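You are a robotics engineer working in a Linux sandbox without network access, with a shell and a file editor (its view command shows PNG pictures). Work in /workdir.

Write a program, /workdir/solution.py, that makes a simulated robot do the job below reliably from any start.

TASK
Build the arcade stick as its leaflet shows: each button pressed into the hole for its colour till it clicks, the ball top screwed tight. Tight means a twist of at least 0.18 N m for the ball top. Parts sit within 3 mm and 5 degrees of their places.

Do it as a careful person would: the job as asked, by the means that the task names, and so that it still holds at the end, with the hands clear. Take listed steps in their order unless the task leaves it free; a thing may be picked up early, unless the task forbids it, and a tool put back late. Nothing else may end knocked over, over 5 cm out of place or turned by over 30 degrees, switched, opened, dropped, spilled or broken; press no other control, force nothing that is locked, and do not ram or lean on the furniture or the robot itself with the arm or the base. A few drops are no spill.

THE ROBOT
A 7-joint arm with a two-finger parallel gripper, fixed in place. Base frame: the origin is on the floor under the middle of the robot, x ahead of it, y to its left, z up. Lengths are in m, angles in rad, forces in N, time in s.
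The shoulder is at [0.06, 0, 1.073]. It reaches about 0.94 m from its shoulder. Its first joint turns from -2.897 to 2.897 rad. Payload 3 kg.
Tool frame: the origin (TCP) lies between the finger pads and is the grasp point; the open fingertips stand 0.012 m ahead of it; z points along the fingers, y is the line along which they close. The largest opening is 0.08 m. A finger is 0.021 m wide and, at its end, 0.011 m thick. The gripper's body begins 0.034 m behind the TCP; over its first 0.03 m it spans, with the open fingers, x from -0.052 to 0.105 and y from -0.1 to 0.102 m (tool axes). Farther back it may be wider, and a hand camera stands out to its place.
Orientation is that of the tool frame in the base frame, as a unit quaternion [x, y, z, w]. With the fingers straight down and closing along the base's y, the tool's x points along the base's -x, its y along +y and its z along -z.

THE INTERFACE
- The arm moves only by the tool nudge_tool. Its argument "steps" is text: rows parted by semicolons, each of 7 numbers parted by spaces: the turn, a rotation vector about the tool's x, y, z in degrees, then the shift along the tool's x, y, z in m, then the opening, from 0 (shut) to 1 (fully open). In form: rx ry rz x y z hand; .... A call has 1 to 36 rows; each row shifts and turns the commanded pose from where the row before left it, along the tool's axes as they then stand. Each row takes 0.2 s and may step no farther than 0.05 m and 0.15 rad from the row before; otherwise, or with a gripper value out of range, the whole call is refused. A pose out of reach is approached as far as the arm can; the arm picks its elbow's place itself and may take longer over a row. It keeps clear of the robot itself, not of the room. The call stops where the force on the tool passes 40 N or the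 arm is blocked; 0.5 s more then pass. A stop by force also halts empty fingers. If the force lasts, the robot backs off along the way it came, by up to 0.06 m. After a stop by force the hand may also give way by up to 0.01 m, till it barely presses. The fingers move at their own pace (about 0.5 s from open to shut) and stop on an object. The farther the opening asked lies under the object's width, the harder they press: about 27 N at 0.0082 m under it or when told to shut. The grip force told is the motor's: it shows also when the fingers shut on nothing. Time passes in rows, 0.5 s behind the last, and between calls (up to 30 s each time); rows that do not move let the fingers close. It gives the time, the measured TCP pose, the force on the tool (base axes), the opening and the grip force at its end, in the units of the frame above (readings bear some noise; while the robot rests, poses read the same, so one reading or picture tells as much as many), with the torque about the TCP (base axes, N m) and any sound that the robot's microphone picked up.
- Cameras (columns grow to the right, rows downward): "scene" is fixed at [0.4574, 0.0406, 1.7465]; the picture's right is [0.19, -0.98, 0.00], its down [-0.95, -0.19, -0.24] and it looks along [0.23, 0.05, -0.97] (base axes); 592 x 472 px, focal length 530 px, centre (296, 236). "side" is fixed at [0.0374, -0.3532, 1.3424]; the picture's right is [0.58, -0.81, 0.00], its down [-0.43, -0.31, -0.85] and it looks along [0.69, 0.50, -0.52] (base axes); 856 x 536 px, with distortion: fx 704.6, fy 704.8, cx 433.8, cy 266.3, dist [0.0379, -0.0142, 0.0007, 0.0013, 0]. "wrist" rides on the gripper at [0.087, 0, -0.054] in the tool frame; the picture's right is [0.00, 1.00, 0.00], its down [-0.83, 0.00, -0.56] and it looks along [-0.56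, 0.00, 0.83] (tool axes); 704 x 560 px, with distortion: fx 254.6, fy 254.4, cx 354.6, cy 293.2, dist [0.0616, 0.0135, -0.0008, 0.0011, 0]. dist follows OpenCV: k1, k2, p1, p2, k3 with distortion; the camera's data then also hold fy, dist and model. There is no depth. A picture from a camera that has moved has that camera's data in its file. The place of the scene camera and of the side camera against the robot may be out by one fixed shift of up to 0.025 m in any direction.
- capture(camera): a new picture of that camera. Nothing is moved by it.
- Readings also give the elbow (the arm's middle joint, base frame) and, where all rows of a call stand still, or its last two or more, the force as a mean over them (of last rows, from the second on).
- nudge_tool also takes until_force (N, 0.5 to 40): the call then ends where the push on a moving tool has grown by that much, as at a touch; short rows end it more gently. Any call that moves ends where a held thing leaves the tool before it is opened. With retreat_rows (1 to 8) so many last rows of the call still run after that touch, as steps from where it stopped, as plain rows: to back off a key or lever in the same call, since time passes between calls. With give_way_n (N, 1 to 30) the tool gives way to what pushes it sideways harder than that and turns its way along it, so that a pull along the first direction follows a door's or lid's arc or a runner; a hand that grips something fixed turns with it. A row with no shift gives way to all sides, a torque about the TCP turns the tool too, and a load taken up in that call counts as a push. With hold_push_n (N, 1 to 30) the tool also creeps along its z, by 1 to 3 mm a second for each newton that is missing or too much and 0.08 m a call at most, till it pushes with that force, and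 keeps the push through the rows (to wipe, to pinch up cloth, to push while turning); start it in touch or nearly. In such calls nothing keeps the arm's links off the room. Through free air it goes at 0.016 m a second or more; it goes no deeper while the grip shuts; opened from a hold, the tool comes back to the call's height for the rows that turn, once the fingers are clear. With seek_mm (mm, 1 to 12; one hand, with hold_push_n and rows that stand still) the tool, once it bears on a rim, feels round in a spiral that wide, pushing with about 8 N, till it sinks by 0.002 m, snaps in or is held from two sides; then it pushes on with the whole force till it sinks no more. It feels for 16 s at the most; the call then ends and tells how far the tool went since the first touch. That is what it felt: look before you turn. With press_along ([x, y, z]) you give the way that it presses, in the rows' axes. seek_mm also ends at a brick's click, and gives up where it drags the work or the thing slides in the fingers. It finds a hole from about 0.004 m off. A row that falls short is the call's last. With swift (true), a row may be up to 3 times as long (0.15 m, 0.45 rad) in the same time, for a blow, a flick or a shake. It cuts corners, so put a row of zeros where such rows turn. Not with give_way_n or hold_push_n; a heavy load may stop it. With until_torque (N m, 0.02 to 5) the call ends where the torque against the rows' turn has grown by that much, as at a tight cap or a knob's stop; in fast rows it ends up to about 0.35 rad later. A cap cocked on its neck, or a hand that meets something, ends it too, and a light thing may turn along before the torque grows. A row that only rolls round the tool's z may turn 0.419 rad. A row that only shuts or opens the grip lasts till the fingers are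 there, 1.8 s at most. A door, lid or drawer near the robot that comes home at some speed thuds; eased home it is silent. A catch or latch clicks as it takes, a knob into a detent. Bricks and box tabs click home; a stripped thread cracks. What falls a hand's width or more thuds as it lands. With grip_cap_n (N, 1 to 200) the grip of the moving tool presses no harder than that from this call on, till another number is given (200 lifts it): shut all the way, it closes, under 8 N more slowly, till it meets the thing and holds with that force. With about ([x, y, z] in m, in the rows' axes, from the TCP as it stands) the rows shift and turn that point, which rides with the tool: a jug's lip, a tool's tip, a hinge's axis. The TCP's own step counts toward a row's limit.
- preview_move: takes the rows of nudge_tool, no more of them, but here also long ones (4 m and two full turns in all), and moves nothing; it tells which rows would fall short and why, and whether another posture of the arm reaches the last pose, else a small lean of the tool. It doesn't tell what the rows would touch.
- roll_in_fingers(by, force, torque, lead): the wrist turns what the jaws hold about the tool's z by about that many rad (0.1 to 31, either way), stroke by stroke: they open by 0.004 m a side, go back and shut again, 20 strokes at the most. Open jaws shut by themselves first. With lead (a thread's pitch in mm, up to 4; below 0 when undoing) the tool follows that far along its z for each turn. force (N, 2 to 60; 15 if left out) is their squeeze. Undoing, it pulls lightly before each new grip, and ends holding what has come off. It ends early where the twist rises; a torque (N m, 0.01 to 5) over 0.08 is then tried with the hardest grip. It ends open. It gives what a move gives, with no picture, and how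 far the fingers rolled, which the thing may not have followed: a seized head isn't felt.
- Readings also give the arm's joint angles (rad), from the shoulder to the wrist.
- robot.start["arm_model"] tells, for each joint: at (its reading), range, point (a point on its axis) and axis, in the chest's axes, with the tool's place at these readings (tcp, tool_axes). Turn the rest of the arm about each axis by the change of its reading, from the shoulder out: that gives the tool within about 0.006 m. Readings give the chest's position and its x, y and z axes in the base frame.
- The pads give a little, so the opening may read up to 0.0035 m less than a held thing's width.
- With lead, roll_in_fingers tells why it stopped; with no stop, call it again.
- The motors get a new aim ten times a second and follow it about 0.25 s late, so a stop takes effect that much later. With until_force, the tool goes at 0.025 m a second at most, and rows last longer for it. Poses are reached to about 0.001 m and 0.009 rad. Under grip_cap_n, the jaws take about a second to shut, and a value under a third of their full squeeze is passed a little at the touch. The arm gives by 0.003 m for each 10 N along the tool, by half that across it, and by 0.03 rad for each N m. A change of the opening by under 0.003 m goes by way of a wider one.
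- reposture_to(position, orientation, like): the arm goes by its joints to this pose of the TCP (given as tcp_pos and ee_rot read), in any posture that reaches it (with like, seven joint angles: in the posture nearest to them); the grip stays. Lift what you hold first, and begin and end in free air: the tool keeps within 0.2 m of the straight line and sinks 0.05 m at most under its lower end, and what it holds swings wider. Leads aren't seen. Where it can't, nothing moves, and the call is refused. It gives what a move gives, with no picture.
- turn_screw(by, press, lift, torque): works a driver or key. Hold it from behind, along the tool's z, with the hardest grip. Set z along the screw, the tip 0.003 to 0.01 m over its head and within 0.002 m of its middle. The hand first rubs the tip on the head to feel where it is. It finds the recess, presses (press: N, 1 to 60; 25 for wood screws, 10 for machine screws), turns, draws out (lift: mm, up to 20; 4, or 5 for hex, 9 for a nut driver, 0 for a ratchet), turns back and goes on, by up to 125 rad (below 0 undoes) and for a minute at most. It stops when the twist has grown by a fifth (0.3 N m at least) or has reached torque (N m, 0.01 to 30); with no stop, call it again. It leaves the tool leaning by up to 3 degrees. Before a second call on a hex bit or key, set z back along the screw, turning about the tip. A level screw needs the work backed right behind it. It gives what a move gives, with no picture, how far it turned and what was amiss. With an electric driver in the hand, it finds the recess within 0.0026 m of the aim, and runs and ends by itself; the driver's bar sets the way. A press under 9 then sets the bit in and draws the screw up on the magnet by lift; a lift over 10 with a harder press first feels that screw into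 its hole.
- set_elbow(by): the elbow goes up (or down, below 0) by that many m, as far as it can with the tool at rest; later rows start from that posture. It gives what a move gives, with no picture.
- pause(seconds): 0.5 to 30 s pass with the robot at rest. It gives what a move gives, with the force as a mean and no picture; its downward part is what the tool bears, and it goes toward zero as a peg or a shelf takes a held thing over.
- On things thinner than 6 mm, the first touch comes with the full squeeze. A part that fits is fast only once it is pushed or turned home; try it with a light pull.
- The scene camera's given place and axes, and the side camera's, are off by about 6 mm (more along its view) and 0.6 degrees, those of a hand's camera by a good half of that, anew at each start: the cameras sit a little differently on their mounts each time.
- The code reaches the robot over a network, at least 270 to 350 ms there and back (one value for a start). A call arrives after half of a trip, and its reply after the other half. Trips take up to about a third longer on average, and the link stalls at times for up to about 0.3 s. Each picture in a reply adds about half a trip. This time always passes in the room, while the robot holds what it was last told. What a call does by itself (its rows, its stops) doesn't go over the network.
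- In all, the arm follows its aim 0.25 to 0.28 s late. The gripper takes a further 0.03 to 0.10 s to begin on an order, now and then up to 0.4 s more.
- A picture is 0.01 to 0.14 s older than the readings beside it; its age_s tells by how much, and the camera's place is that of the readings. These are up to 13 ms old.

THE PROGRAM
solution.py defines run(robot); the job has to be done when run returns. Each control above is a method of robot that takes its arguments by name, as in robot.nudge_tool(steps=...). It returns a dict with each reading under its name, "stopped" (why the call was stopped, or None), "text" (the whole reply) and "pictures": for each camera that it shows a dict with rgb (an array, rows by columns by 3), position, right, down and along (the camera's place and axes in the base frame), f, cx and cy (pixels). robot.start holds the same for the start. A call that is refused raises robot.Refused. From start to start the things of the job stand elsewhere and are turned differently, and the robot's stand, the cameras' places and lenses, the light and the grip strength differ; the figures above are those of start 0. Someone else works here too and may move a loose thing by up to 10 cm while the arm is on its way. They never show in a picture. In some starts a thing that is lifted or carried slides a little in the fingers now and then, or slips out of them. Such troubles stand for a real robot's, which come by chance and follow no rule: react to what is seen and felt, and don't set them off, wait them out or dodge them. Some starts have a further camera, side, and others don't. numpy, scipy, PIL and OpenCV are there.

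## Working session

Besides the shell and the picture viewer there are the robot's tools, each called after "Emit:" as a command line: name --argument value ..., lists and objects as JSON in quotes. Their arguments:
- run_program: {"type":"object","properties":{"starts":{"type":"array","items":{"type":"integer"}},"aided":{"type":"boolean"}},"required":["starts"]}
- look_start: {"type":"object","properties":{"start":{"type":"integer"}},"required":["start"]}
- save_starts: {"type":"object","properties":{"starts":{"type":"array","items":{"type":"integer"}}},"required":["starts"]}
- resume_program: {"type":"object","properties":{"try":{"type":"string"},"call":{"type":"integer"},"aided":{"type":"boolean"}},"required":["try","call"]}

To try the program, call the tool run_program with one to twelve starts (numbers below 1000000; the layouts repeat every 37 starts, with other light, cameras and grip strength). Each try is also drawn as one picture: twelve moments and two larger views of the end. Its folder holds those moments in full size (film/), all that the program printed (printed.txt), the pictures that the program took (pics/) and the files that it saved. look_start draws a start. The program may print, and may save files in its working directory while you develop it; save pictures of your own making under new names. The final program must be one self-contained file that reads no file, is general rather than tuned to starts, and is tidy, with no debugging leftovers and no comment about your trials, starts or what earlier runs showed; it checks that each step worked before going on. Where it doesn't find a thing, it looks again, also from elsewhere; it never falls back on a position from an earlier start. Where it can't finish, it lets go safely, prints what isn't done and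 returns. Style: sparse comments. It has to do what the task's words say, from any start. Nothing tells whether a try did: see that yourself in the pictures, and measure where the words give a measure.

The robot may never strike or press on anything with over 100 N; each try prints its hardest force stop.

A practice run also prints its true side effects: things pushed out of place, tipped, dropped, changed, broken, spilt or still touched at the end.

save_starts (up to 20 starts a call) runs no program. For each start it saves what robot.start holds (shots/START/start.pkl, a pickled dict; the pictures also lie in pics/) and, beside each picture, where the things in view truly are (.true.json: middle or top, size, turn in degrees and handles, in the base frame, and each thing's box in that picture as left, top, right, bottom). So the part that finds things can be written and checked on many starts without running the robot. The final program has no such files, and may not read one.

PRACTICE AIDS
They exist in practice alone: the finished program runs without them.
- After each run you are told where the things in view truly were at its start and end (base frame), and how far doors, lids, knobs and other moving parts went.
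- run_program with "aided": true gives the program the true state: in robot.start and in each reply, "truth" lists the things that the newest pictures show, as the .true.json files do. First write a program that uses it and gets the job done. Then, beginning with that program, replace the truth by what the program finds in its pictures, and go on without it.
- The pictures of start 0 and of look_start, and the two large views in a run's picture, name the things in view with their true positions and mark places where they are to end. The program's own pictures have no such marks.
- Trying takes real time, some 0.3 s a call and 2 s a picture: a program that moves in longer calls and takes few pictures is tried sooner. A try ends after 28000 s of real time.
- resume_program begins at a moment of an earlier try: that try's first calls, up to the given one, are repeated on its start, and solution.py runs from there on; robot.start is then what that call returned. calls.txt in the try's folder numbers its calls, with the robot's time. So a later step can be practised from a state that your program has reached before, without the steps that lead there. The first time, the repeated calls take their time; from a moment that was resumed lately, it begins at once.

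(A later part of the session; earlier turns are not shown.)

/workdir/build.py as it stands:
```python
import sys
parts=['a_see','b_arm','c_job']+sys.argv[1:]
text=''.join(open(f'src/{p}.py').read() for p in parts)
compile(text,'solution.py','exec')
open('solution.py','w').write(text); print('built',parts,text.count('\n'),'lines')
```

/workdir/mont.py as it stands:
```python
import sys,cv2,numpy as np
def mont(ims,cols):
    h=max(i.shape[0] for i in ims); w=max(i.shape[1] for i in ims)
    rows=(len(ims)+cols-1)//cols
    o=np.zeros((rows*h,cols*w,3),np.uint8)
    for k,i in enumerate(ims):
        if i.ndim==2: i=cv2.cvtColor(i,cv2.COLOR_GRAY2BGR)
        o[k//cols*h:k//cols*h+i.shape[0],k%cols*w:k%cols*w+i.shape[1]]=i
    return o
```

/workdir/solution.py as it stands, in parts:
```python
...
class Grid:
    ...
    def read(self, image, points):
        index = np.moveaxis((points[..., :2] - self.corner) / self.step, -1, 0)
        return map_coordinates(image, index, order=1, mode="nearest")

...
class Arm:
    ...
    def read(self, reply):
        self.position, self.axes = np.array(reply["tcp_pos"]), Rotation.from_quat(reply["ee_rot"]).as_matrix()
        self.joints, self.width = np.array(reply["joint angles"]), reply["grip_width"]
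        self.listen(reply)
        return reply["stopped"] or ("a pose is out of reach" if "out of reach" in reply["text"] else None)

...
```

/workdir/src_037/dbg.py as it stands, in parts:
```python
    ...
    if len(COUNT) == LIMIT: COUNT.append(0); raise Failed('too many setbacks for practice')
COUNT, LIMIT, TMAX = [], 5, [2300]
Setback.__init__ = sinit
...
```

```bash
cd /workdir; python build.py; python - <<'E'
import ast,re,collections
src=open('solution.py').read(); t=ast.parse(src)
words=collections.Counter(re.findall(r'[A-Za-z_]\w*',src))
names=set()
for n in ast.walk(t):
    if isinstance(n,(ast.FunctionDef,ast.ClassDef)): names.add(n.name)
    if isinstance(n,ast.Name) and isinstance(n.ctx,ast.Store): names.add(n.id)
    if isinstance(n,ast.Attribute) and isinstance(n.ctx,ast.Store): names.add(n.attr)
    if isinstance(n,ast.alias): names.add(n.name)
print('once:',[n for n in names if words[n]<2])
for f in ast.walk(t):
    if isinstance(f,ast.FunctionDef):
        st={n.id for n in ast.walk(f) if isinstance(n,ast.Name) and isinstance(n.ctx,ast.Store)}|{a.arg for a in f.args.args}
        ld={n.id for n in ast.walk(f) if isinstance(n,ast.Name) and isinstance(n.ctx,ast.Load)}
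        u=st-ld-{'_','self'}
        if u: print(f.name,u)
print([ (i+1,len(l)) for i,l in enumerate(src.split('\n')) if len(l)>125])
E
grep -n "#" solution.py | cut -c1-190 | sed 's/  */ /g' | awk -F'#' '{print $2}' ; grep -nc "open(\|pickle\|truth" solution.py
```

```text
built ['a_see', 'b_arm', 'c_job'] 1884 lines
once: ['run', 'numpy']
[]
 the panel's edges look this much lower than they feel
 The case, in its own frame: x runs from the stick to the buttons, z up from the panel.
 Chroma is (a, b) = (log R/G, log B/G) against the panel's white. A colour is where all its i*a + j*b > k.
 of its axis, when it lies
 how far out its place may be
 the way to the camera that first saw it here
 seen at the same place from two sides
 the piece of that first picture
 the panel's height, if it has fallen on the case; it may reach down into a hole
 The leaflet's steps with each part's centre on the case: start button, far row, near row, then the shaft's parts.
 the others' tilt hardly shows
 a wall may stand at any edge but the front
 beside the case, one picture's glare or shade proves nothing
 the scene camera's, on the robot's stand
 the elbow's angle at full stretch
 columns of Scene.gaps
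 where the upper arm stands upright
 along the tool's x
 a row's step where something might be touched
 a Part in the tool's frame
 Looking and moving
 a rolled hand comes in aslant
 Surveying
 Picking and placing
 the upper finger has to get past the rim
 it stands on its head, and is to be taken from the side
 it is laid down at another place, pointing at the robot, where the hand can lean far
 it is tipped off its edge
 flush under the hardest press, it had clicked before
 a wrong guess, too, turns the hole into view
 all of its kind show more plainly on the desk
2
```

```bash
cd /workdir; grep -n "open(\|pickle\|truth" solution.py | cut -c1-120; cp solution.py clean_v1.py; cp -r src src_v1; python -c "print([(s,s%37) for s in range(301,338,3)])"
```

```text
693:        if not ring.any() or ground[ring].mean() < 0.4 or not (among_clutter or self.in_open(view, spot)):
755:    def in_open(self, view, point):
[(301, 5), (304, 8), (307, 11), (310, 14), (313, 17), (316, 20), (319, 23), (322, 26), (325, 29), (328, 32), (331, 35), (334, 1), (337, 4)]
```

Emit:
run_program --starts '[301,304,307,310,313,316,319,322,325,328,331,334]' --aided false

```text
start 301: the program ran to its end; ended at 1241 s after 308 calls; force stops 0; side effects: none; picture: runs/043_start301/film.png
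truly, at the start (base frame, m): arcade stick case middle [0.561, 0.176, 0.786], turned -176.0 degrees; shaft sleeve middle [0.374, 0.26, 0.754], turned -32.0 degrees; dust washer middle [0.629, 0.467, 0.763], turned -90.0 degrees; arcade button middle [0.487, 0.401, 0.753], turned -5.0 degrees; arcade button middle [0.415, 0.461, 0.753], turned -14.0 degrees; arcade button middle [0.523, 0.574, 0.753], turned 6.0 degrees; arcade button middle [0.436, 0.542, 0.753], turned -107.0 degrees; arcade button middle [0.543, 0.512, 0.753], turned -72.0 degrees; arcade button middle [0.486, 0.461, 0.753], turned 113.0 degrees; arcade button middle [0.34, 0.394, 0.753], turned 107.0 degrees; arcade button middle [0.363, 0.147, 0.753], turned 27.0 degrees; small start button middle [0.7, 0.453, 0.753], turned 35.0 degrees; ball top middle [0.399, 0.34, 0.756], turned -114.0 degrees; memory stick middle [0.498, -0.031, 0.769], turned -90.0 degrees; thumb nut middle [0.375, -0.03, 0.762], turned -90.0 degrees; thumb nut middle [0.375, -0.066, 0.762], turned -90.0 degrees
truly, at the end (base frame, m): arcade stick case middle [0.561, 0.176, 0.786], turned -176.0 degrees; shaft sleeve middle [0.645, 0.191, 0.808], turned -30.0 degrees; dust washer middle [0.645, 0.191, 0.795], turned -88.0 degrees; arcade button middle [0.559, 0.17, 0.789], turned -6.0 degrees; arcade button middle [0.459, 0.193, 0.789], turned -8.0 degrees; arcade button middle [0.563, 0.209, 0.789], turned 6.0 degrees; arcade button middle [0.531, 0.193, 0.789], turned -107.0 degrees; arcade button middle [0.491, 0.15, 0.789], turned -72.0 degrees; arcade button middle [0.455, 0.154, 0.789], turned 113.0 degrees; arcade button middle [0.495, 0.19, 0.789], turned 105.0 degrees; arcade button middle [0.527, 0.153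, 0.789], turned 30.0 degrees; small start button middle [0.598, 0.112, 0.789], turned 35.0 degrees; ball top middle [0.645, 0.19, 0.838], turned -86.0 degrees; glue stick middle [0.725, 0.015, 0.788], turned -90.0 degrees; leaflet middle [0.837, 0.325, 0.873], turned -90.0 degrees; cotton bud pot middle [0.82, 0.03, 0.787], turned -90.0 degrees
The arcade stick is built.

start 304: the program ran to its end; ended at 1130 s after 284 calls; force stops 1, the hardest at 40 N; side effects: none; picture: runs/043_start304/film.png
truly, at the start (base frame, m): arcade stick case middle [0.446, 0.155, 0.786], turned 17.0 degrees; shaft sleeve middle [0.465, 0.61, 0.754], turned 109.0 degrees; dust washer middle [0.505, 0.431, 0.763], turned -83.0 degrees; arcade button middle [0.595, 0.471, 0.753], turned 106.0 degrees; arcade button middle [0.365, 0.389, 0.753], turned 107.0 degrees; arcade button middle [0.622, 0.571, 0.753], turned -73.0 degrees; arcade button middle [0.296, 0.556, 0.753], turned -64.0 degrees; arcade button middle [0.414, 0.602, 0.753], turned 115.0 degrees; arcade button middle [0.509, 0.587, 0.753], turned -9.0 degrees; arcade button middle [0.331, 0.491, 0.753], turned -21.0 degrees; arcade button middle [0.407, 0.512, 0.753], turned -21.0 degrees; small start button middle [0.425, 0.374, 0.753], turned 68.0 degrees; ball top middle [0.399, 0.449, 0.756], turned -66.0 degrees; memory stick middle [0.448, -0.031, 0.769], turned -90.0 degrees; thumb nut middle [0.325, -0.03, 0.762], turned -90.0 degrees; thumb nut middle [0.325, -0.066, 0.762], turned -90.0 degrees
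truly, at the end (base frame, m): arcade stick case middle [0.445, 0.156, 0.786], turned 17.0 degrees; shaft sleeve middle [0.366, 0.123, 0.808], turned 136.0 degrees; dust washer middle [0.365, 0.123, 0.795], turned 166.0 degrees; arcade button middle [0.513, 0.156, 0.789], turned 106.0 degrees; arcade button middle [0.473, 0.185, 0.789], turned 106.0 degrees; arcade button middle [0.508, 0.196, 0.789], turned -141.0 degrees; arcade button middle [0.478, 0.146, 0.789], turned -62.0 degrees; arcade button middle [0.45, 0.123, 0.789], turned 116.0 degrees; arcade button middle [0.544, 0.2, 0.789], turned -69.0 degrees; arcade button middle [0.446, 0.162, 0.789], turned -21.0 degrees; arcade button middle [0.549, 0.161, 0.789], turned -21.0 degrees; small start button middle [0.395, 0.209, 0.789], turned 68.0 degrees; ball top middle [0.366, 0.123, 0.838], turned 32.0 degrees; thumb nut middle [0.325, -0.03, 0.762], turned -90.0 degrees; memory stick middle [0.448, -0.031, 0.769], turned -90.0 degrees; thumb nut middle [0.325, -0.066, 0.762], turned -90.0 degrees
The arcade stick is built.

start 307: the program ran to its end; ended at 1259 s after 300 calls; force stops 0; side effects: none; picture: runs/043_start307/film.png
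truly, at the start (base frame, m): arcade stick case middle [0.525, 0.182, 0.786], turned -90.0 degrees; shaft sleeve middle [0.483, 0.371, 0.754], turned -154.0 degrees; dust washer middle [0.677, 0.386, 0.763], turned -92.0 degrees; arcade button middle [0.498, 0.463, 0.753], turned 38.0 degrees; arcade button middle [0.408, 0.371, 0.753], turned 113.0 degrees; arcade button middle [0.509, 0.528, 0.753], turned -91.0 degrees; arcade button middle [0.567, 0.475, 0.753], turned 18.0 degrees; arcade button middle [0.431, 0.44, 0.753], turned -135.0 degrees; arcade button middle [0.374, 0.197, 0.753], turned -60.0 degrees; arcade button middle [0.401, 0.525, 0.753], turned 28.0 degrees; arcade button middle [0.686, 0.172, 0.753], turned 169.0 degrees; small start button middle [0.59, 0.397, 0.753], turned -4.0 degrees; ball top middle [0.668, 0.552, 0.756], turned 114.0 degrees
truly, at the end (base frame, m): arcade stick case middle [0.525, 0.182, 0.786], turned -89.0 degrees; shaft sleeve middle [0.515, 0.267, 0.808], turned -153.0 degrees; dust washer middle [0.515, 0.267, 0.795], turned -92.0 degrees; arcade button middle [0.531, 0.18, 0.789], turned 37.0 degrees; arcade button middle [0.502, 0.081, 0.789], turned 114.0 degrees; arcade button middle [0.492, 0.186, 0.789], turned -160.0 degrees; arcade button middle [0.507, 0.153, 0.789], turned 19.0 degrees; arcade button middle [0.546, 0.111, 0.789], turned 143.0 degrees; arcade button middle [0.541, 0.074, 0.789], turned -153.0 degrees; arcade button middle [0.507, 0.117, 0.789], turned -12.0 degrees; arcade button middle [0.546, 0.147, 0.789], turned -108.0 degrees; small start button middle [0.59, 0.215, 0.789], turned -2.0 degrees; ball top middle [0.515, 0.267, 0.838], turned -128.0 degrees; peg stand middle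 [0.677, 0.391, 0.753], turned -92.0 degrees; leaflet middle [0.841, 0.272, 0.873], turned -87.0 degrees; memory stick middle [0.548, -0.081, 0.769], turned -90.0 degrees
The arcade stick is built.

start 310: the program ran to its end; ended at 1147 s after 285 calls; force stops 1, the hardest at 40 N; side effects: none; picture: runs/043_start310/film.png
truly, at the start (base frame, m): arcade stick case middle [0.413, 0.31, 0.786], turned -90.0 degrees; shaft sleeve middle [0.338, 0.492, 0.754], turned 38.0 degrees; dust washer middle [0.581, 0.584, 0.763], turned -92.0 degrees; arcade button middle [0.579, 0.316, 0.753], turned 92.0 degrees; arcade button middle [0.322, 0.547, 0.753], turned 135.0 degrees; arcade button middle [0.426, 0.534, 0.753], turned -55.0 degrees; arcade button middle [0.502, 0.562, 0.753], turned 133.0 degrees; arcade button middle [0.459, 0.687, 0.753], turned 44.0 degrees; arcade button middle [0.298, 0.639, 0.753], turned 10.0 degrees; arcade button middle [0.502, 0.625, 0.753], turned 20.0 degrees; arcade button middle [0.656, 0.623, 0.753], turned 39.0 degrees; small start button middle [0.555, 0.397, 0.753], turned -125.0 degrees; ball top middle [0.377, 0.614, 0.756], turned 170.0 degrees; memory stick middle [0.448, 0.069, 0.769], turned -90.0 degrees; memory stick middle [0.448, 0.019, 0.769], turned -90.0 degrees; graphics card middle [0.571, -0.029, 0.805], turned -90.0 degrees
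truly, at the end (base frame, m): arcade stick case middle [0.413, 0.31, 0.786], turned -90.0 degrees; shaft sleeve middle [0.405, 0.395, 0.808], turned 40.0 degrees; dust washer middle [0.405, 0.395, 0.795], turned -91.0 degrees; arcade button middle [0.419, 0.308, 0.789], turned 93.0 degrees; arcade button middle [0.433, 0.274, 0.789], turned 37.0 degrees; arcade button middle [0.433, 0.238, 0.789], turned -56.0 degrees; arcade button middle [0.427, 0.202, 0.789], turned 160.0 degrees; arcade button middle [0.38, 0.315, 0.789], turned -37.0 degrees; arcade button middle [0.394, 0.281, 0.789], turned 11.0 degrees; arcade button middle [0.394, 0.245, 0.789], turned 17.0 degrees; arcade button middle [0.388, 0.209, 0.789], turned -57.0 degrees; small start button middle [0.479, 0.342, 0.789], turned -124.0 degrees; ball top middle [0.404, 0.395, 0.838], turned -103.0 degrees; peg stand middle [0.582, 0.589, 0.753], turned -92.0 degrees; memory stick middle [0.448, 0.069, 0.769], turned -90.0 degrees; thumb nut middle [0.325, 0.07, 0.762], turned -90.0 degrees
The arcade stick is built.

start 313: the program ran to its end; ended at 1383 s after 334 calls; force stops 0; side effects: none; picture: runs/043_start313/film.png
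truly, at the start (base frame, m): arcade stick case middle [0.52, 0.283, 0.786], turned -180.0 degrees; shaft sleeve middle [0.641, 0.49, 0.754], turned 22.0 degrees; dust washer middle [0.544, 0.506, 0.763], turned -98.0 degrees; arcade button middle [0.326, 0.435, 0.753], turned 62.0 degrees; arcade button middle [0.465, 0.458, 0.753], turned 149.0 degrees; arcade button middle [0.374, 0.707, 0.753], turned 41.0 degrees; arcade button middle [0.296, 0.584, 0.753], turned -21.0 degrees; arcade button middle [0.512, 0.686, 0.753], turned 171.0 degrees; arcade button middle [0.385, 0.562, 0.753], turned 105.0 degrees; arcade button middle [0.392, 0.462, 0.753], turned 27.0 degrees; arcade button middle [0.437, 0.639, 0.753], turned -2.0 degrees; small start button middle [0.632, 0.654, 0.753], turned 145.0 degrees; ball top middle [0.439, 0.701, 0.756], turned 126.0 degrees; memory stick middle [0.448, 0.069, 0.769], turned -90.0 degrees; thumb nut middle [0.325, 0.07, 0.762], turned -90.0 degrees; memory stick middle [0.448, 0.019, 0.769], turned -90.0 degrees
truly, at the end (base frame, m): arcade stick case middle [0.519, 0.283, 0.786], turned 180.0 degrees; shaft sleeve middle [0.604, 0.29, 0.808], turned 23.0 degrees; dust washer middle [0.604, 0.29, 0.795], turned -98.0 degrees; arcade button middle [0.455, 0.302, 0.789], turned 61.0 degrees; arcade button middle [0.484, 0.263, 0.789], turned 103.0 degrees; arcade button middle [0.524, 0.316, 0.789], turned 11.0 degrees; arcade button middle [0.491, 0.302, 0.789], turned -20.0 degrees; arcade button middle [0.448, 0.263, 0.789], turned 103.0 degrees; arcade button middle [0.412, 0.269, 0.789], turned 84.0 degrees; arcade button middle [0.517, 0.277, 0.789], turned 27.0 degrees; arcade button middle [0.419, 0.308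, 0.789], turned -6.0 degrees; small start button middle [0.551, 0.217, 0.789], turned 77.0 degrees; ball top middle [0.604, 0.291, 0.838], turned -177.0 degrees; glue stick middle [0.675, 0.115, 0.788], turned -90.0 degrees; leaflet middle [0.793, 0.415, 0.873], turned -86.0 degrees; cotton bud pot middle [0.77, 0.13, 0.787], turned -90.0 degrees
The arcade stick is built.

start 316: the program ran to its end; ended at 1409 s after 343 calls; force stops 1, the hardest at 40 N; side effects: none; picture: runs/043_start316/film.png
truly, at the start (base frame, m): arcade stick case middle [0.532, 0.147, 0.786], turned -168.0 degrees; shaft sleeve middle [0.61, 0.583, 0.754], turned 138.0 degrees; dust washer middle [0.618, 0.435, 0.763], turned -90.0 degrees; arcade button middle [0.503, 0.473, 0.753], turned -97.0 degrees; arcade button middle [0.37, 0.428, 0.753], turned -65.0 degrees; arcade button middle [0.501, 0.377, 0.753], turned -99.0 degrees; arcade button middle [0.685, 0.465, 0.753], turned 50.0 degrees; arcade button middle [0.412, 0.54, 0.753], turned 77.0 degrees; arcade button middle [0.444, 0.424, 0.753], turned -40.0 degrees; arcade button middle [0.315, 0.217, 0.753], turned 75.0 degrees; arcade button middle [0.504, 0.545, 0.753], turned -53.0 degrees; small start button middle [0.503, 0.309, 0.753], turned 116.0 degrees; ball top middle [0.438, 0.604, 0.756], turned -15.0 degrees; thumb nut middle [0.375, -0.03, 0.762], turned -90.0 degrees; memory stick middle [0.498, -0.031, 0.769], turned -90.0 degrees; thumb nut middle [0.375, -0.066, 0.762], turned -90.0 degrees
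truly, at the end (base frame, m): arcade stick case middle [0.529, 0.147, 0.786], turned -168.0 degrees; shaft sleeve middle [0.61, 0.172, 0.808], turned 156.0 degrees; dust washer middle [0.611, 0.173, 0.795], turned -89.0 degrees; arcade button middle [0.462, 0.151, 0.789], turned -95.0 degrees; arcade button middle [0.499, 0.12, 0.789], turned -64.0 degrees; arcade button middle [0.464, 0.112, 0.789], turned -99.0 degrees; arcade button middle [0.497, 0.159, 0.789], turned 44.0 degrees; arcade button middle [0.527, 0.18, 0.789], turned -43.0 degrees; arcade button middle [0.427, 0.11, 0.789], turned -40.0 degrees; arcade button middle [0.529, 0.14, 0.789], turned 75.0 degrees; arcade button middle [0.426, 0.15, 0.789], turned -52.0 degrees; small start button middle [0.575, 0.089, 0.789], turned 117.0 degrees; ball top middle [0.611, 0.173, 0.838], turned 51.0 degrees; glue stick middle [0.725, 0.015, 0.788], turned -90.0 degrees; leaflet middle [0.836, 0.309, 0.873], turned -93.0 degrees; memory stick middle [0.498, -0.031, 0.769], turned -90.0 degrees
The arcade stick is built.

start 319: the program ran to its end; ended at 1177 s after 287 calls; force stops 0; side effects: none; picture: runs/043_start319/film.png
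truly, at the start (base frame, m): arcade stick case middle [0.422, 0.307, 0.786], turned -47.0 degrees; shaft sleeve middle [0.178, 0.69, 0.754], turned -127.0 degrees; dust washer middle [0.334, 0.596, 0.763], turned -48.0 degrees; arcade button middle [0.239, 0.419, 0.753], turned 47.0 degrees; arcade button middle [0.079, 0.533, 0.753], turned 162.0 degrees; arcade button middle [0.505, 0.483, 0.753], turned 27.0 degrees; arcade button middle [0.208, 0.557, 0.753], turned -67.0 degrees; arcade button middle [0.103, 0.442, 0.753], turned -51.0 degrees; arcade button middle [0.407, 0.627, 0.753], turned -85.0 degrees; arcade button middle [0.283, 0.769, 0.753], turned -157.0 degrees; arcade button middle [0.184, 0.47, 0.753], turned -103.0 degrees; small start button middle [0.302, 0.494, 0.753], turned -79.0 degrees; ball top middle [0.139, 0.578, 0.756], turned 169.0 degrees; peg stand middle [0.33, 0.6, 0.753], turned -48.0 degrees
truly, at the end (base frame, m): arcade stick case middle [0.422, 0.306, 0.786], turned -47.0 degrees; shaft sleeve middle [0.358, 0.363, 0.808], turned -131.0 degrees; dust washer middle [0.358, 0.364, 0.795], turned -48.0 degrees; arcade button middle [0.428, 0.309, 0.789], turned 47.0 degrees; arcade button middle [0.473, 0.216, 0.789], turned 99.0 degrees; arcade button middle [0.486, 0.268, 0.789], turned -3.0 degrees; arcade button middle [0.428, 0.273, 0.789], turned -76.0 degrees; arcade button middle [0.395, 0.287, 0.789], turned -50.0 degrees; arcade button middle [0.506, 0.238, 0.789], turned -139.0 degrees; arcade button middle [0.452, 0.246, 0.789], turned 144.0 degrees; arcade button middle [0.461, 0.294, 0.789], turned -150.0 degrees; small start button middle [0.448, 0.375, 0.789], turned -79.0 degrees; ball top middle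 [0.358, 0.363, 0.838], turned -157.0 degrees; peg stand middle [0.33, 0.6, 0.753], turned -48.0 degrees; memory stick middle [0.586, 0.189, 0.769], turned -45.0 degrees; thumb nut middle [0.499, 0.103, 0.762], turned -45.0 degrees
The arcade stick is built.

start 322: the program ran to its end; ended at 1308 s after 320 calls; force stops 2, the hardest at 40 N; side effects: none; picture: runs/043_start322/film.png
truly, at the start (base frame, m): arcade stick case middle [0.404, -0.222, 0.786], turned -134.0 degrees; shaft sleeve middle [0.62, -0.011, 0.754], turned 48.0 degrees; dust washer middle [0.692, -0.127, 0.763], turned -131.0 degrees; arcade button middle [0.487, 0.047, 0.753], turned -155.0 degrees; arcade button middle [0.497, 0.119, 0.753], turned -135.0 degrees; arcade button middle [0.568, -0.321, 0.753], turned -146.0 degrees; arcade button middle [0.593, 0.036, 0.753], turned -120.0 degrees; arcade button middle [0.549, 0.084, 0.753], turned -57.0 degrees; arcade button middle [0.651, 0.114, 0.753], turned 67.0 degrees; arcade button middle [0.541, -0.071, 0.753], turned 87.0 degrees; arcade button middle [0.362, -0.036, 0.753], turned 56.0 degrees; small start button middle [0.711, 0.046, 0.753], turned -67.0 degrees; ball top middle [0.61, 0.164, 0.756], turned 114.0 degrees
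truly, at the end (base frame, m): arcade stick case middle [0.404, -0.222, 0.786], turned -134.0 degrees; shaft sleeve middle [0.456, -0.155, 0.808], turned 48.0 degrees; dust washer middle [0.457, -0.156, 0.795], turned -130.0 degrees; arcade button middle [0.345, -0.255, 0.789], turned 140.0 degrees; arcade button middle [0.316, -0.277, 0.789], turned -135.0 degrees; arcade button middle [0.368, -0.287, 0.789], turned 162.0 degrees; arcade button middle [0.339, -0.309, 0.789], turned 145.0 degrees; arcade button middle [0.383, -0.195, 0.789], turned -57.0 degrees; arcade button middle [0.37, -0.229, 0.789], turned 14.0 degrees; arcade button middle [0.407, -0.227, 0.789], turned 90.0 degrees; arcade button middle [0.393, -0.261, 0.789], turned -8.0 degrees; small start button middle [0.473, -0.245, 0.789], turned -66.0 degrees; ball top middle [0.457, -0.155, 0.838], turned 138.0 degrees; peg stand middle [0.695, -0.123, 0.753], turned -131.0 degrees; memory stick middle [0.259, -0.374, 0.769], turned -135.0 degrees; thumb nut middle [0.173, -0.286, 0.762], turned -135.0 degrees
The arcade stick is built.

start 325: the program ran to its end; ended at 1123 s after 269 calls; force stops 1, the hardest at 40 N; side effects: none; picture: runs/043_start325/film.png
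truly, at the start (base frame, m): arcade stick case middle [0.463, 0.11, 0.786], turned -90.0 degrees; shaft sleeve middle [0.698, 0.386, 0.754], turned 46.0 degrees; dust washer middle [0.618, 0.335, 0.763], turned -90.0 degrees; arcade button middle [0.325, 0.195, 0.753], turned 30.0 degrees; arcade button middle [0.397, 0.347, 0.753], turned -90.0 degrees; arcade button middle [0.685, 0.225, 0.753], turned -148.0 degrees; arcade button middle [0.462, 0.448, 0.753], turned -69.0 degrees; arcade button middle [0.363, 0.412, 0.753], turned 145.0 degrees; arcade button middle [0.525, 0.433, 0.753], turned -47.0 degrees; arcade button middle [0.393, 0.296, 0.753], turned 83.0 degrees; arcade button middle [0.451, 0.295, 0.753], turned -109.0 degrees; small start button middle [0.615, 0.102, 0.753], turned -49.0 degrees; ball top middle [0.585, 0.472, 0.756], turned 92.0 degrees; peg stand middle [0.618, 0.34, 0.753], turned -90.0 degrees; leaflet middle [0.83, 0.237, 0.873], turned -91.0 degrees
truly, at the end (base frame, m): arcade stick case middle [0.463, 0.11, 0.786], turned -90.0 degrees; shaft sleeve middle [0.455, 0.195, 0.808], turned 47.0 degrees; dust washer middle [0.455, 0.195, 0.795], turned -90.0 degrees; arcade button middle [0.444, 0.045, 0.789], turned -7.0 degrees; arcade button middle [0.438, 0.009, 0.789], turned -125.0 degrees; arcade button middle [0.483, 0.039, 0.789], turned -95.0 degrees; arcade button middle [0.444, 0.081, 0.789], turned -68.0 degrees; arcade button middle [0.43, 0.115, 0.789], turned 145.0 degrees; arcade button middle [0.477, 0.003, 0.789], turned -46.0 degrees; arcade button middle [0.469, 0.108, 0.789], turned 83.0 degrees; arcade button middle [0.483, 0.075, 0.789], turned -94.0 degrees; small start button middle [0.529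, 0.142, 0.789], turned -48.0 degrees; ball top middle [0.454, 0.195, 0.838], turned 130.0 degrees; peg stand middle [0.618, 0.34, 0.753], turned -90.0 degrees; memory stick middle [0.498, -0.131, 0.769], turned -90.0 degrees; thumb nut middle [0.375, -0.13, 0.762], turned -90.0 degrees
The arcade stick is built.

start 328: the program ran to its end; ended at 1245 s after 294 calls; force stops 0; side effects: none; picture: runs/043_start328/film.png
truly, at the start (base frame, m): arcade stick case middle [0.463, 0.16, 0.786], turned -90.0 degrees; shaft sleeve middle [0.563, 0.55, 0.754], turned 58.0 degrees; dust washer middle [0.594, 0.413, 0.763], turned -90.0 degrees; arcade button middle [0.344, 0.411, 0.753], turned -170.0 degrees; arcade button middle [0.305, 0.292, 0.753], turned 20.0 degrees; arcade button middle [0.695, 0.352, 0.753], turned 149.0 degrees; arcade button middle [0.508, 0.354, 0.753], turned -63.0 degrees; arcade button middle [0.36, 0.356, 0.753], turned 178.0 degrees; arcade button middle [0.465, 0.51, 0.753], turned -46.0 degrees; arcade button middle [0.668, 0.533, 0.753], turned 170.0 degrees; arcade button middle [0.686, 0.12, 0.753], turned -11.0 degrees; small start button middle [0.406, 0.43, 0.753], turned 29.0 degrees; ball top middle [0.679, 0.424, 0.756], turned -5.0 degrees; peg stand middle [0.594, 0.418, 0.753], turned -90.0 degrees
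truly, at the end (base frame, m): arcade stick case middle [0.463, 0.16, 0.786], turned -90.0 degrees; shaft sleeve middle [0.455, 0.245, 0.808], turned 58.0 degrees; dust washer middle [0.455, 0.244, 0.795], turned -89.0 degrees; arcade button middle [0.469, 0.158, 0.789], turned -169.0 degrees; arcade button middle [0.484, 0.125, 0.789], turned -44.0 degrees; arcade button middle [0.43, 0.165, 0.789], turned 151.0 degrees; arcade button middle [0.478, 0.052, 0.789], turned -63.0 degrees; arcade button middle [0.484, 0.089, 0.789], turned 178.0 degrees; arcade button middle [0.445, 0.131, 0.789], turned -43.0 degrees; arcade button middle [0.445, 0.095, 0.789], turned 140.0 degrees; arcade button middle [0.439, 0.059, 0.789], turned -9.0 degrees; small start button middle [0.529, 0.192, 0.789], turned 30.0 degrees; ball top middle [0.455, 0.245, 0.838], turned 100.0 degrees; peg stand middle [0.594, 0.418, 0.753], turned -90.0 degrees; memory stick middle [0.498, -0.081, 0.769], turned -90.0 degrees; leaflet middle [0.841, 0.273, 0.873], turned -89.0 degrees
The arcade stick is built.

start 331: the program ran to its end; ended at 2047 s after 496 calls; force stops 6, the hardest at 44 N; side effects: none; picture: runs/043_start331/film.png
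truly, at the start (base frame, m): arcade stick case middle [0.45, -0.136, 0.786], turned -137.0 degrees; shaft sleeve middle [0.642, -0.053, 0.747], turned 30.0 degrees; dust washer middle [0.736, -0.046, 0.763], turned -146.0 degrees; arcade button middle [0.667, -0.234, 0.753], turned 172.0 degrees; arcade button middle [0.486, 0.083, 0.753], turned -131.0 degrees; arcade button middle [0.79, 0.115, 0.753], turned 8.0 degrees; arcade button middle [0.66, 0.068, 0.753], turned 121.0 degrees; arcade button middle [0.554, 0.138, 0.753], turned 137.0 degrees; arcade button middle [0.754, -0.158, 0.753], turned 70.0 degrees; arcade button middle [0.604, -0.197, 0.753], turned -163.0 degrees; arcade button middle [0.89, 0.016, 0.753], turned -143.0 degrees; small start button middle [0.595, -0.027, 0.753], turned 118.0 degrees; ball top middle [0.697, 0.216, 0.756], turned 30.0 degrees; memory stick middle [0.33, -0.304, 0.769], turned -135.0 degrees; thumb nut middle [0.244, -0.216, 0.762], turned -135.0 degrees; memory stick middle [0.295, -0.339, 0.769], turned -135.0 degrees
truly, at the end (base frame, m): arcade stick case middle [0.45, -0.135, 0.786], turned -136.0 degrees; shaft sleeve middle [0.506, -0.071, 0.808], turned 65.0 degrees; dust washer middle [0.506, -0.071, 0.795], turned -145.0 degrees; arcade button middle [0.39, -0.166, 0.789], turned 94.0 degrees; arcade button middle [0.438, -0.174, 0.789], turned -135.0 degrees; arcade button middle [0.431, -0.107, 0.789], turned -63.0 degrees; arcade button middle [0.416, -0.141, 0.789], turned 123.0 degrees; arcade button middle [0.412, -0.199, 0.789], turned 25.0 degrees; arcade button middle [0.382, -0.219, 0.789], turned 10.0 degrees; arcade button middle [0.453, -0.14, 0.789], turned -162.0 degrees; arcade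 button middle [0.36, -0.186, 0.789], turned -121.0 degrees; small start button middle [0.519, -0.16, 0.789], turned 120.0 degrees; ball top middle [0.506, -0.07, 0.838], turned -134.0 degrees; peg stand middle [0.741, -0.044, 0.753], turned -146.0 degrees; memory stick middle [0.33, -0.304, 0.769], turned -135.0 degrees; thumb nut middle [0.244, -0.216, 0.762], turned -135.0 degrees
The arcade stick is built.

start 334: the program ran to its end; ended at 1182 s after 290 calls; force stops 1, the hardest at 40 N; side effects: none; picture: runs/043_start334/film.png
truly, at the start (base frame, m): arcade stick case middle [0.551, 0.173, 0.786], turned -12.0 degrees; shaft sleeve middle [0.336, 0.428, 0.754], turned -54.0 degrees; dust washer middle [0.64, 0.437, 0.763], turned -74.0 degrees; arcade button middle [0.386, 0.383, 0.753], turned 100.0 degrees; arcade button middle [0.351, 0.2, 0.753], turned -160.0 degrees; arcade button middle [0.642, 0.587, 0.753], turned -119.0 degrees; arcade button middle [0.418, 0.535, 0.753], turned 43.0 degrees; arcade button middle [0.395, 0.445, 0.753], turned -135.0 degrees; arcade button middle [0.478, 0.459, 0.753], turned -155.0 degrees; arcade button middle [0.321, 0.303, 0.753], turned 129.0 degrees; arcade button middle [0.386, 0.6, 0.753], turned 5.0 degrees; small start button middle [0.493, 0.546, 0.753], turned -64.0 degrees; ball top middle [0.567, 0.506, 0.756], turned -106.0 degrees; peg stand middle [0.638, 0.442, 0.753], turned -74.0 degrees
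truly, at the end (base frame, m): arcade stick case middle [0.551, 0.173, 0.786], turned -12.0 degrees; shaft sleeve middle [0.465, 0.183, 0.808], turned -44.0 degrees; dust washer middle [0.465, 0.183, 0.795], turned -74.0 degrees; arcade button middle [0.554, 0.178, 0.789], turned 100.0 degrees; arcade button middle [0.589, 0.185, 0.789], turned -160.0 degrees; arcade button middle [0.539, 0.142, 0.789], turned -118.0 degrees; arcade button middle [0.574, 0.148, 0.789], turned 45.0 degrees; arcade button middle [0.625, 0.177, 0.789], turned -135.0 degrees; arcade button middle [0.659, 0.164, 0.789], turned -154.0 degrees; arcade button middle [0.61, 0.141, 0.789], turned 129.0 degrees; arcade button middle [0.644, 0.127, 0.789], turned -62.0 degrees; small start button middle [0.533, 0.244, 0.789], turned -64.0 degrees; ball top middle [0.466, 0.183, 0.838], turned -1.0 degrees; memory stick middle [0.498, -0.031, 0.769], turned -90.0 degrees; thumb nut middle [0.375, -0.03, 0.762], turned -90.0 degrees; memory stick middle [0.498, -0.081, 0.769], turned -90.0 degrees
The arcade stick is built.
```

```bash
cd /workdir; ls runs/043_start331 runs/043_start331/film; ls runs/043_start331/pics | tail -3; grep -c . runs/043_start331/calls.txt; awk '{$1="";$2="";$3=""; print}' runs/043_start331/calls.txt | cut -c1-80 | sort | uniq -c | sort -rn | head; cat > fin.py <<'E'
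import sys,glob,cv2
from mont import *
ims=[]
for d in sorted(glob.glob(f'runs/{sys.argv[1]}_start*')):
    f=sorted(glob.glob(d+'/pics/*wrist.png'))[-1]
    im=cv2.resize(cv2.imread(f)[40:440,100:620],(364,280),interpolation=cv2.INTER_AREA); cv2.putText(im,d[14:],(5,20),0,.6,(0,0,255),2); ims.append(im)
cv2.imwrite('v/a.png',mont(ims,4))
E
python fin.py 043
```

```text
runs/043_start331:
calls.txt
film
film.png
pics
printed.txt
solution.py

runs/043_start331/film:
00_0s.png
01_47s.png
02_129s.png
03_203s.png
04_287s.png
05_430s.png
06_692s.png
07_974s.png
08_1214s.png
09_1423s.png
10_1769s.png
11_2047s.png
545_wrist.png
555_wrist.json
555_wrist.png
496
    340    nudge_tool
    146    capture
      7    reposture_to
      2    roll_in_fingers
      1    set_elbow
```

View /workdir/v/a.png

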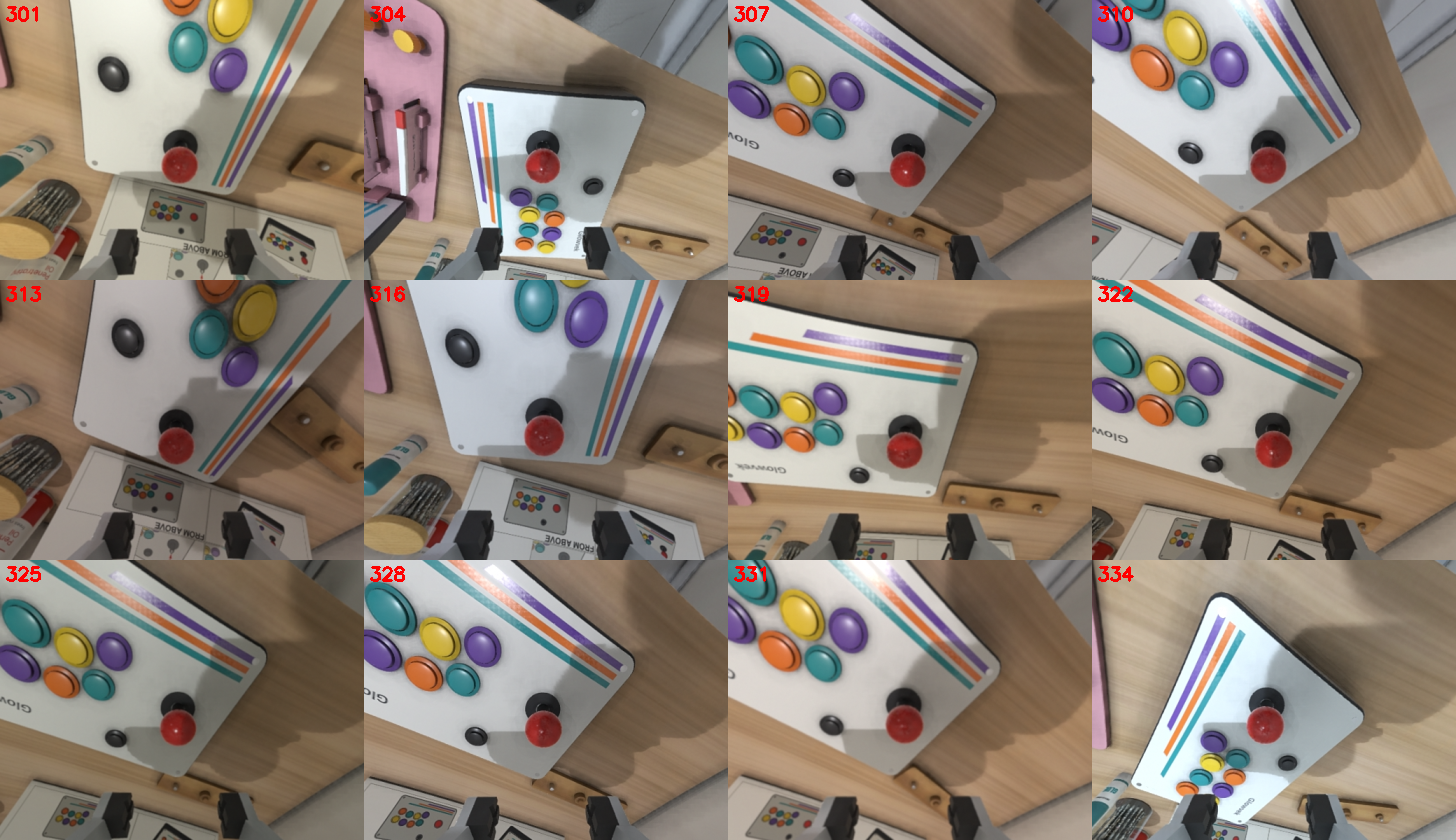

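View /workdir/runs/043_start331/film.png

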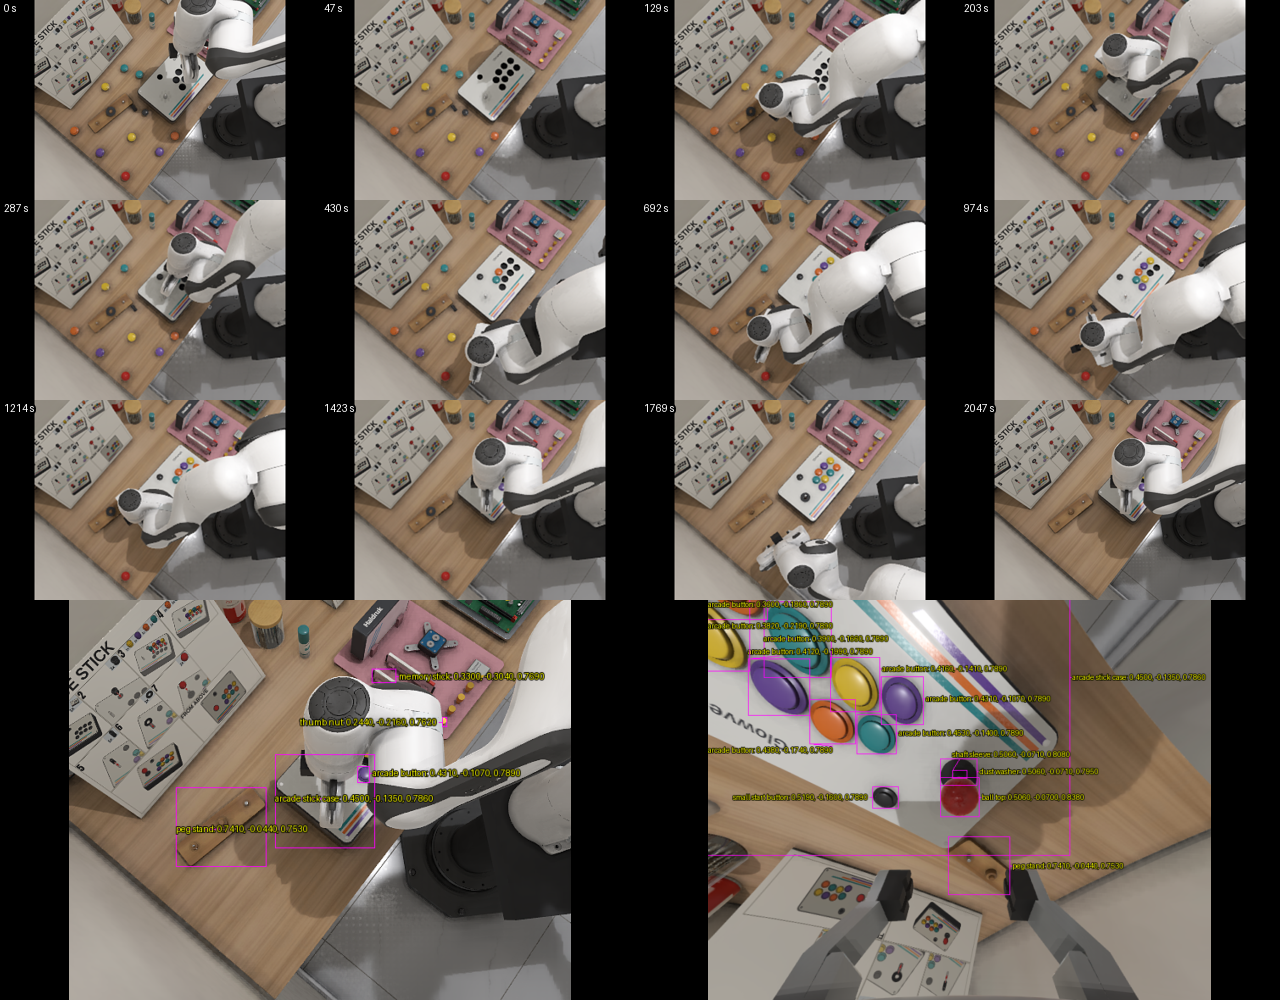

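```bash
cd /workdir; for d in runs/043_start*; do echo -n "${d: -3}: "; grep "reposture\|set_elbow" $d/calls.txt | awk '{printf "%s@%ds ", $1, $2}'; echo; done; ls runs/043_start331/pics/*.png | wc -l; cat runs/043_start331/pics/555_wrist.json | head -c 600; python - <<'E'
import glob,cv2
from mont import *
F=sorted(glob.glob('runs/043_start331/pics/*wrist.png'))
print([f[-13:-10] for f in F])
ims=[]
for f in F[-42:]:
    im=cv2.resize(cv2.imread(f)[100:500,130:580],(200,178),interpolation=cv2.INTER_AREA); cv2.putText(im,f[-13:-10],(5,15),0,.5,(0,0,255),2); ims.append(im)
cv2.imwrite('v/a.png',mont(ims,7))
E
```

```text
301: 37@117s 166@601s 167@603s 187@678s 188@680s 208@754s 209@756s 236@862s 237@865s 
304: 147@531s 148@535s 168@608s 169@611s 189@687s 190@690s 210@767s 211@770s 238@865s 239@869s 259@949s 260@952s 
307: 268@1040s 269@1042s 
310: 37@112s 38@114s 113@392s 114@395s 135@486s 136@489s 156@562s 157@565s 177@636s 178@638s 205@746s 206@749s 
313: 
316: 88@324s 89@327s 116@429s 117@432s 142@527s 143@529s 171@639s 172@642s 239@904s 240@906s 
319: 243@935s 244@939s 263@1008s 
322: 187@707s 188@710s 280@1064s 
325: 
328: 250@998s 251@1001s 270@1071s 
331: 216@828s 287@1125s 289@1133s 291@1139s 314@1234s 454@1789s 455@1793s 472@1856s 
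334: 158@590s 159@592s 180@685s 181@687s 203@767s 204@770s 264@1004s 
149
{"position": [0.4217, -0.0566, 0.9825], "right": [0.1568, 0.9876, -0.0028], "down": [0.8142, -0.1277, 0.5664], "along": [0.5591, -0.091, -0.8242], "f": 254.6, "cx": 354.6, "cy": 293.2, "fy": 254.4, "dist": [0.0616, 0.0135, -0.0008, 0.0011, 0], "model": "radial", "age_s": 0.103}['000', '002', '005', '007', '010', '013', '016', '018', '021', '025', '027', '030', '032', '035', '038', '041', '044', '047', '050', '054', '057', '061', '064', '068', '074', '077', '088', '092', '098', '101', '111', '115', '117', '120', '123', '129', '131', '142', '144', '146', '150', '155', '158', '168', '171', '177', '179', '181', '190', '194', '199', '202', '204', '214', '217', '223', '225', '227', '236', '239', '245', '247', '257', '261', '263', '265', '267', '270', '272', '279', '286', '288', '290', '293', '299', '301', '311', '314', '319', '321', '323', '333', '342', '348', '350', '352', '355', '362', '366', '368', '370', '372', '374', '376', '379', '381', '383', '386', '391', '398', '400', '403', '408', '410', '417', '419', '422', '427', '429', '435', '437', '441', '443', '451', '453', '456', '459', '461', '465', '468', '474', '476', '479', '481', '485', '487', '490', '492', '495', '498', '501', '503', '507', '509', '514', '516', '518', '520', '522', '524', '526', '531', '535', '540', '542', '545', '555']
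```

View /workdir/v/a.png

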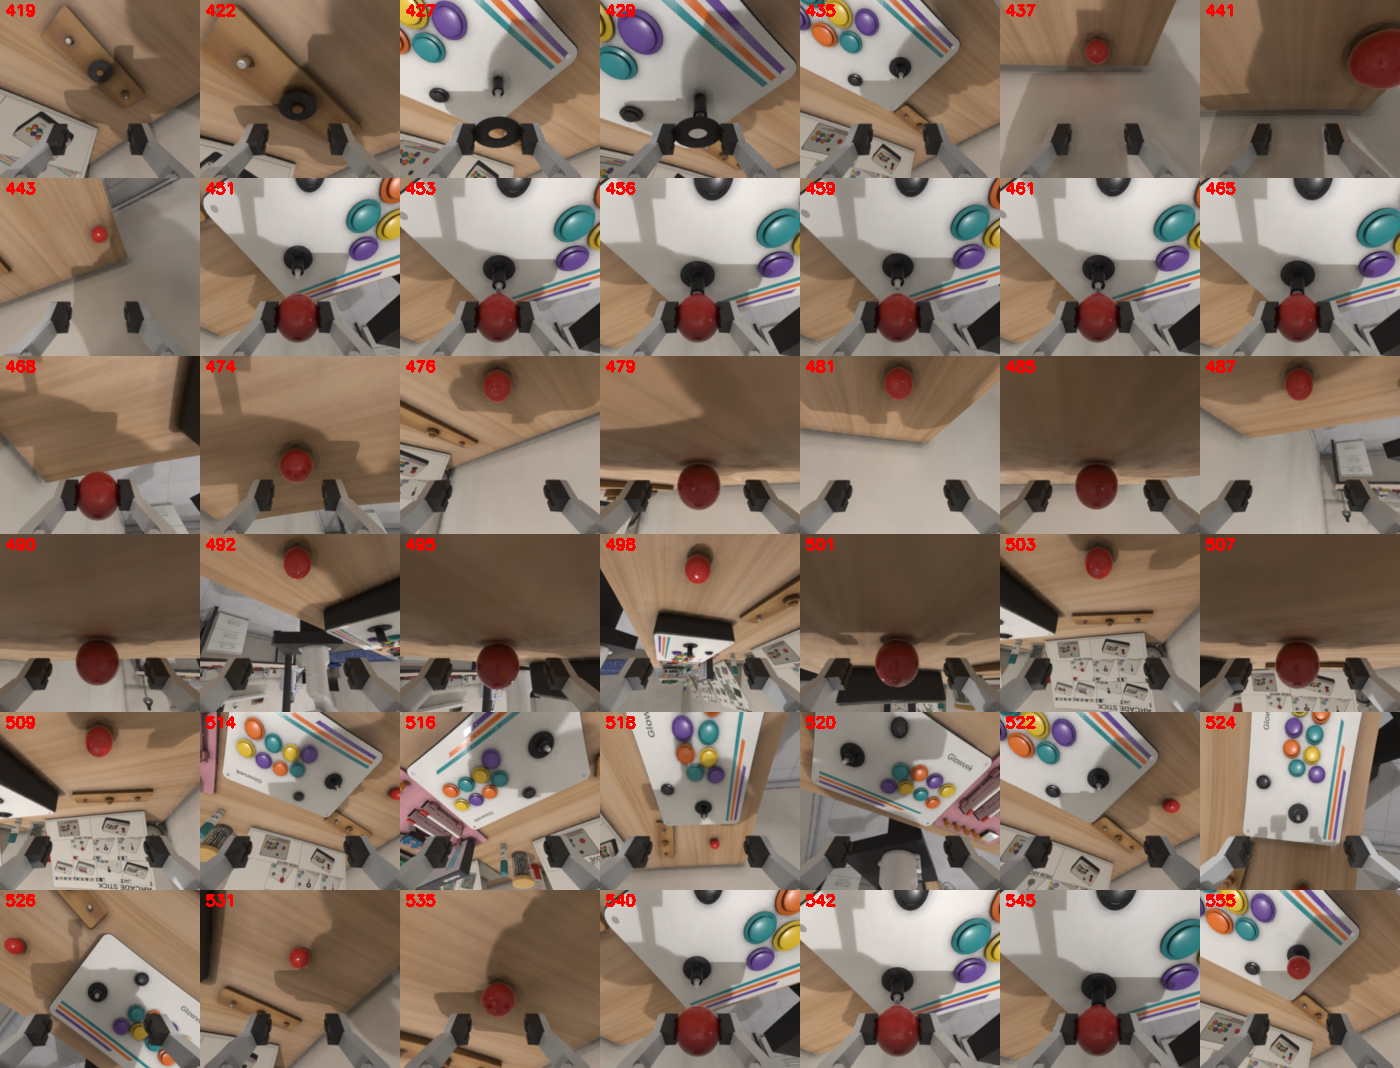

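```bash
cd /workdir; sed -i 's/^COUNT, LIMIT, TMAX = \[\], 5, \[2300\]/COUNT, LIMIT, TMAX = [], 10, [3200]/' src/dbg.py; python build.py dbg
```

```text
built ['a_see', 'b_arm', 'c_job', 'dbg'] 1973 lines
```

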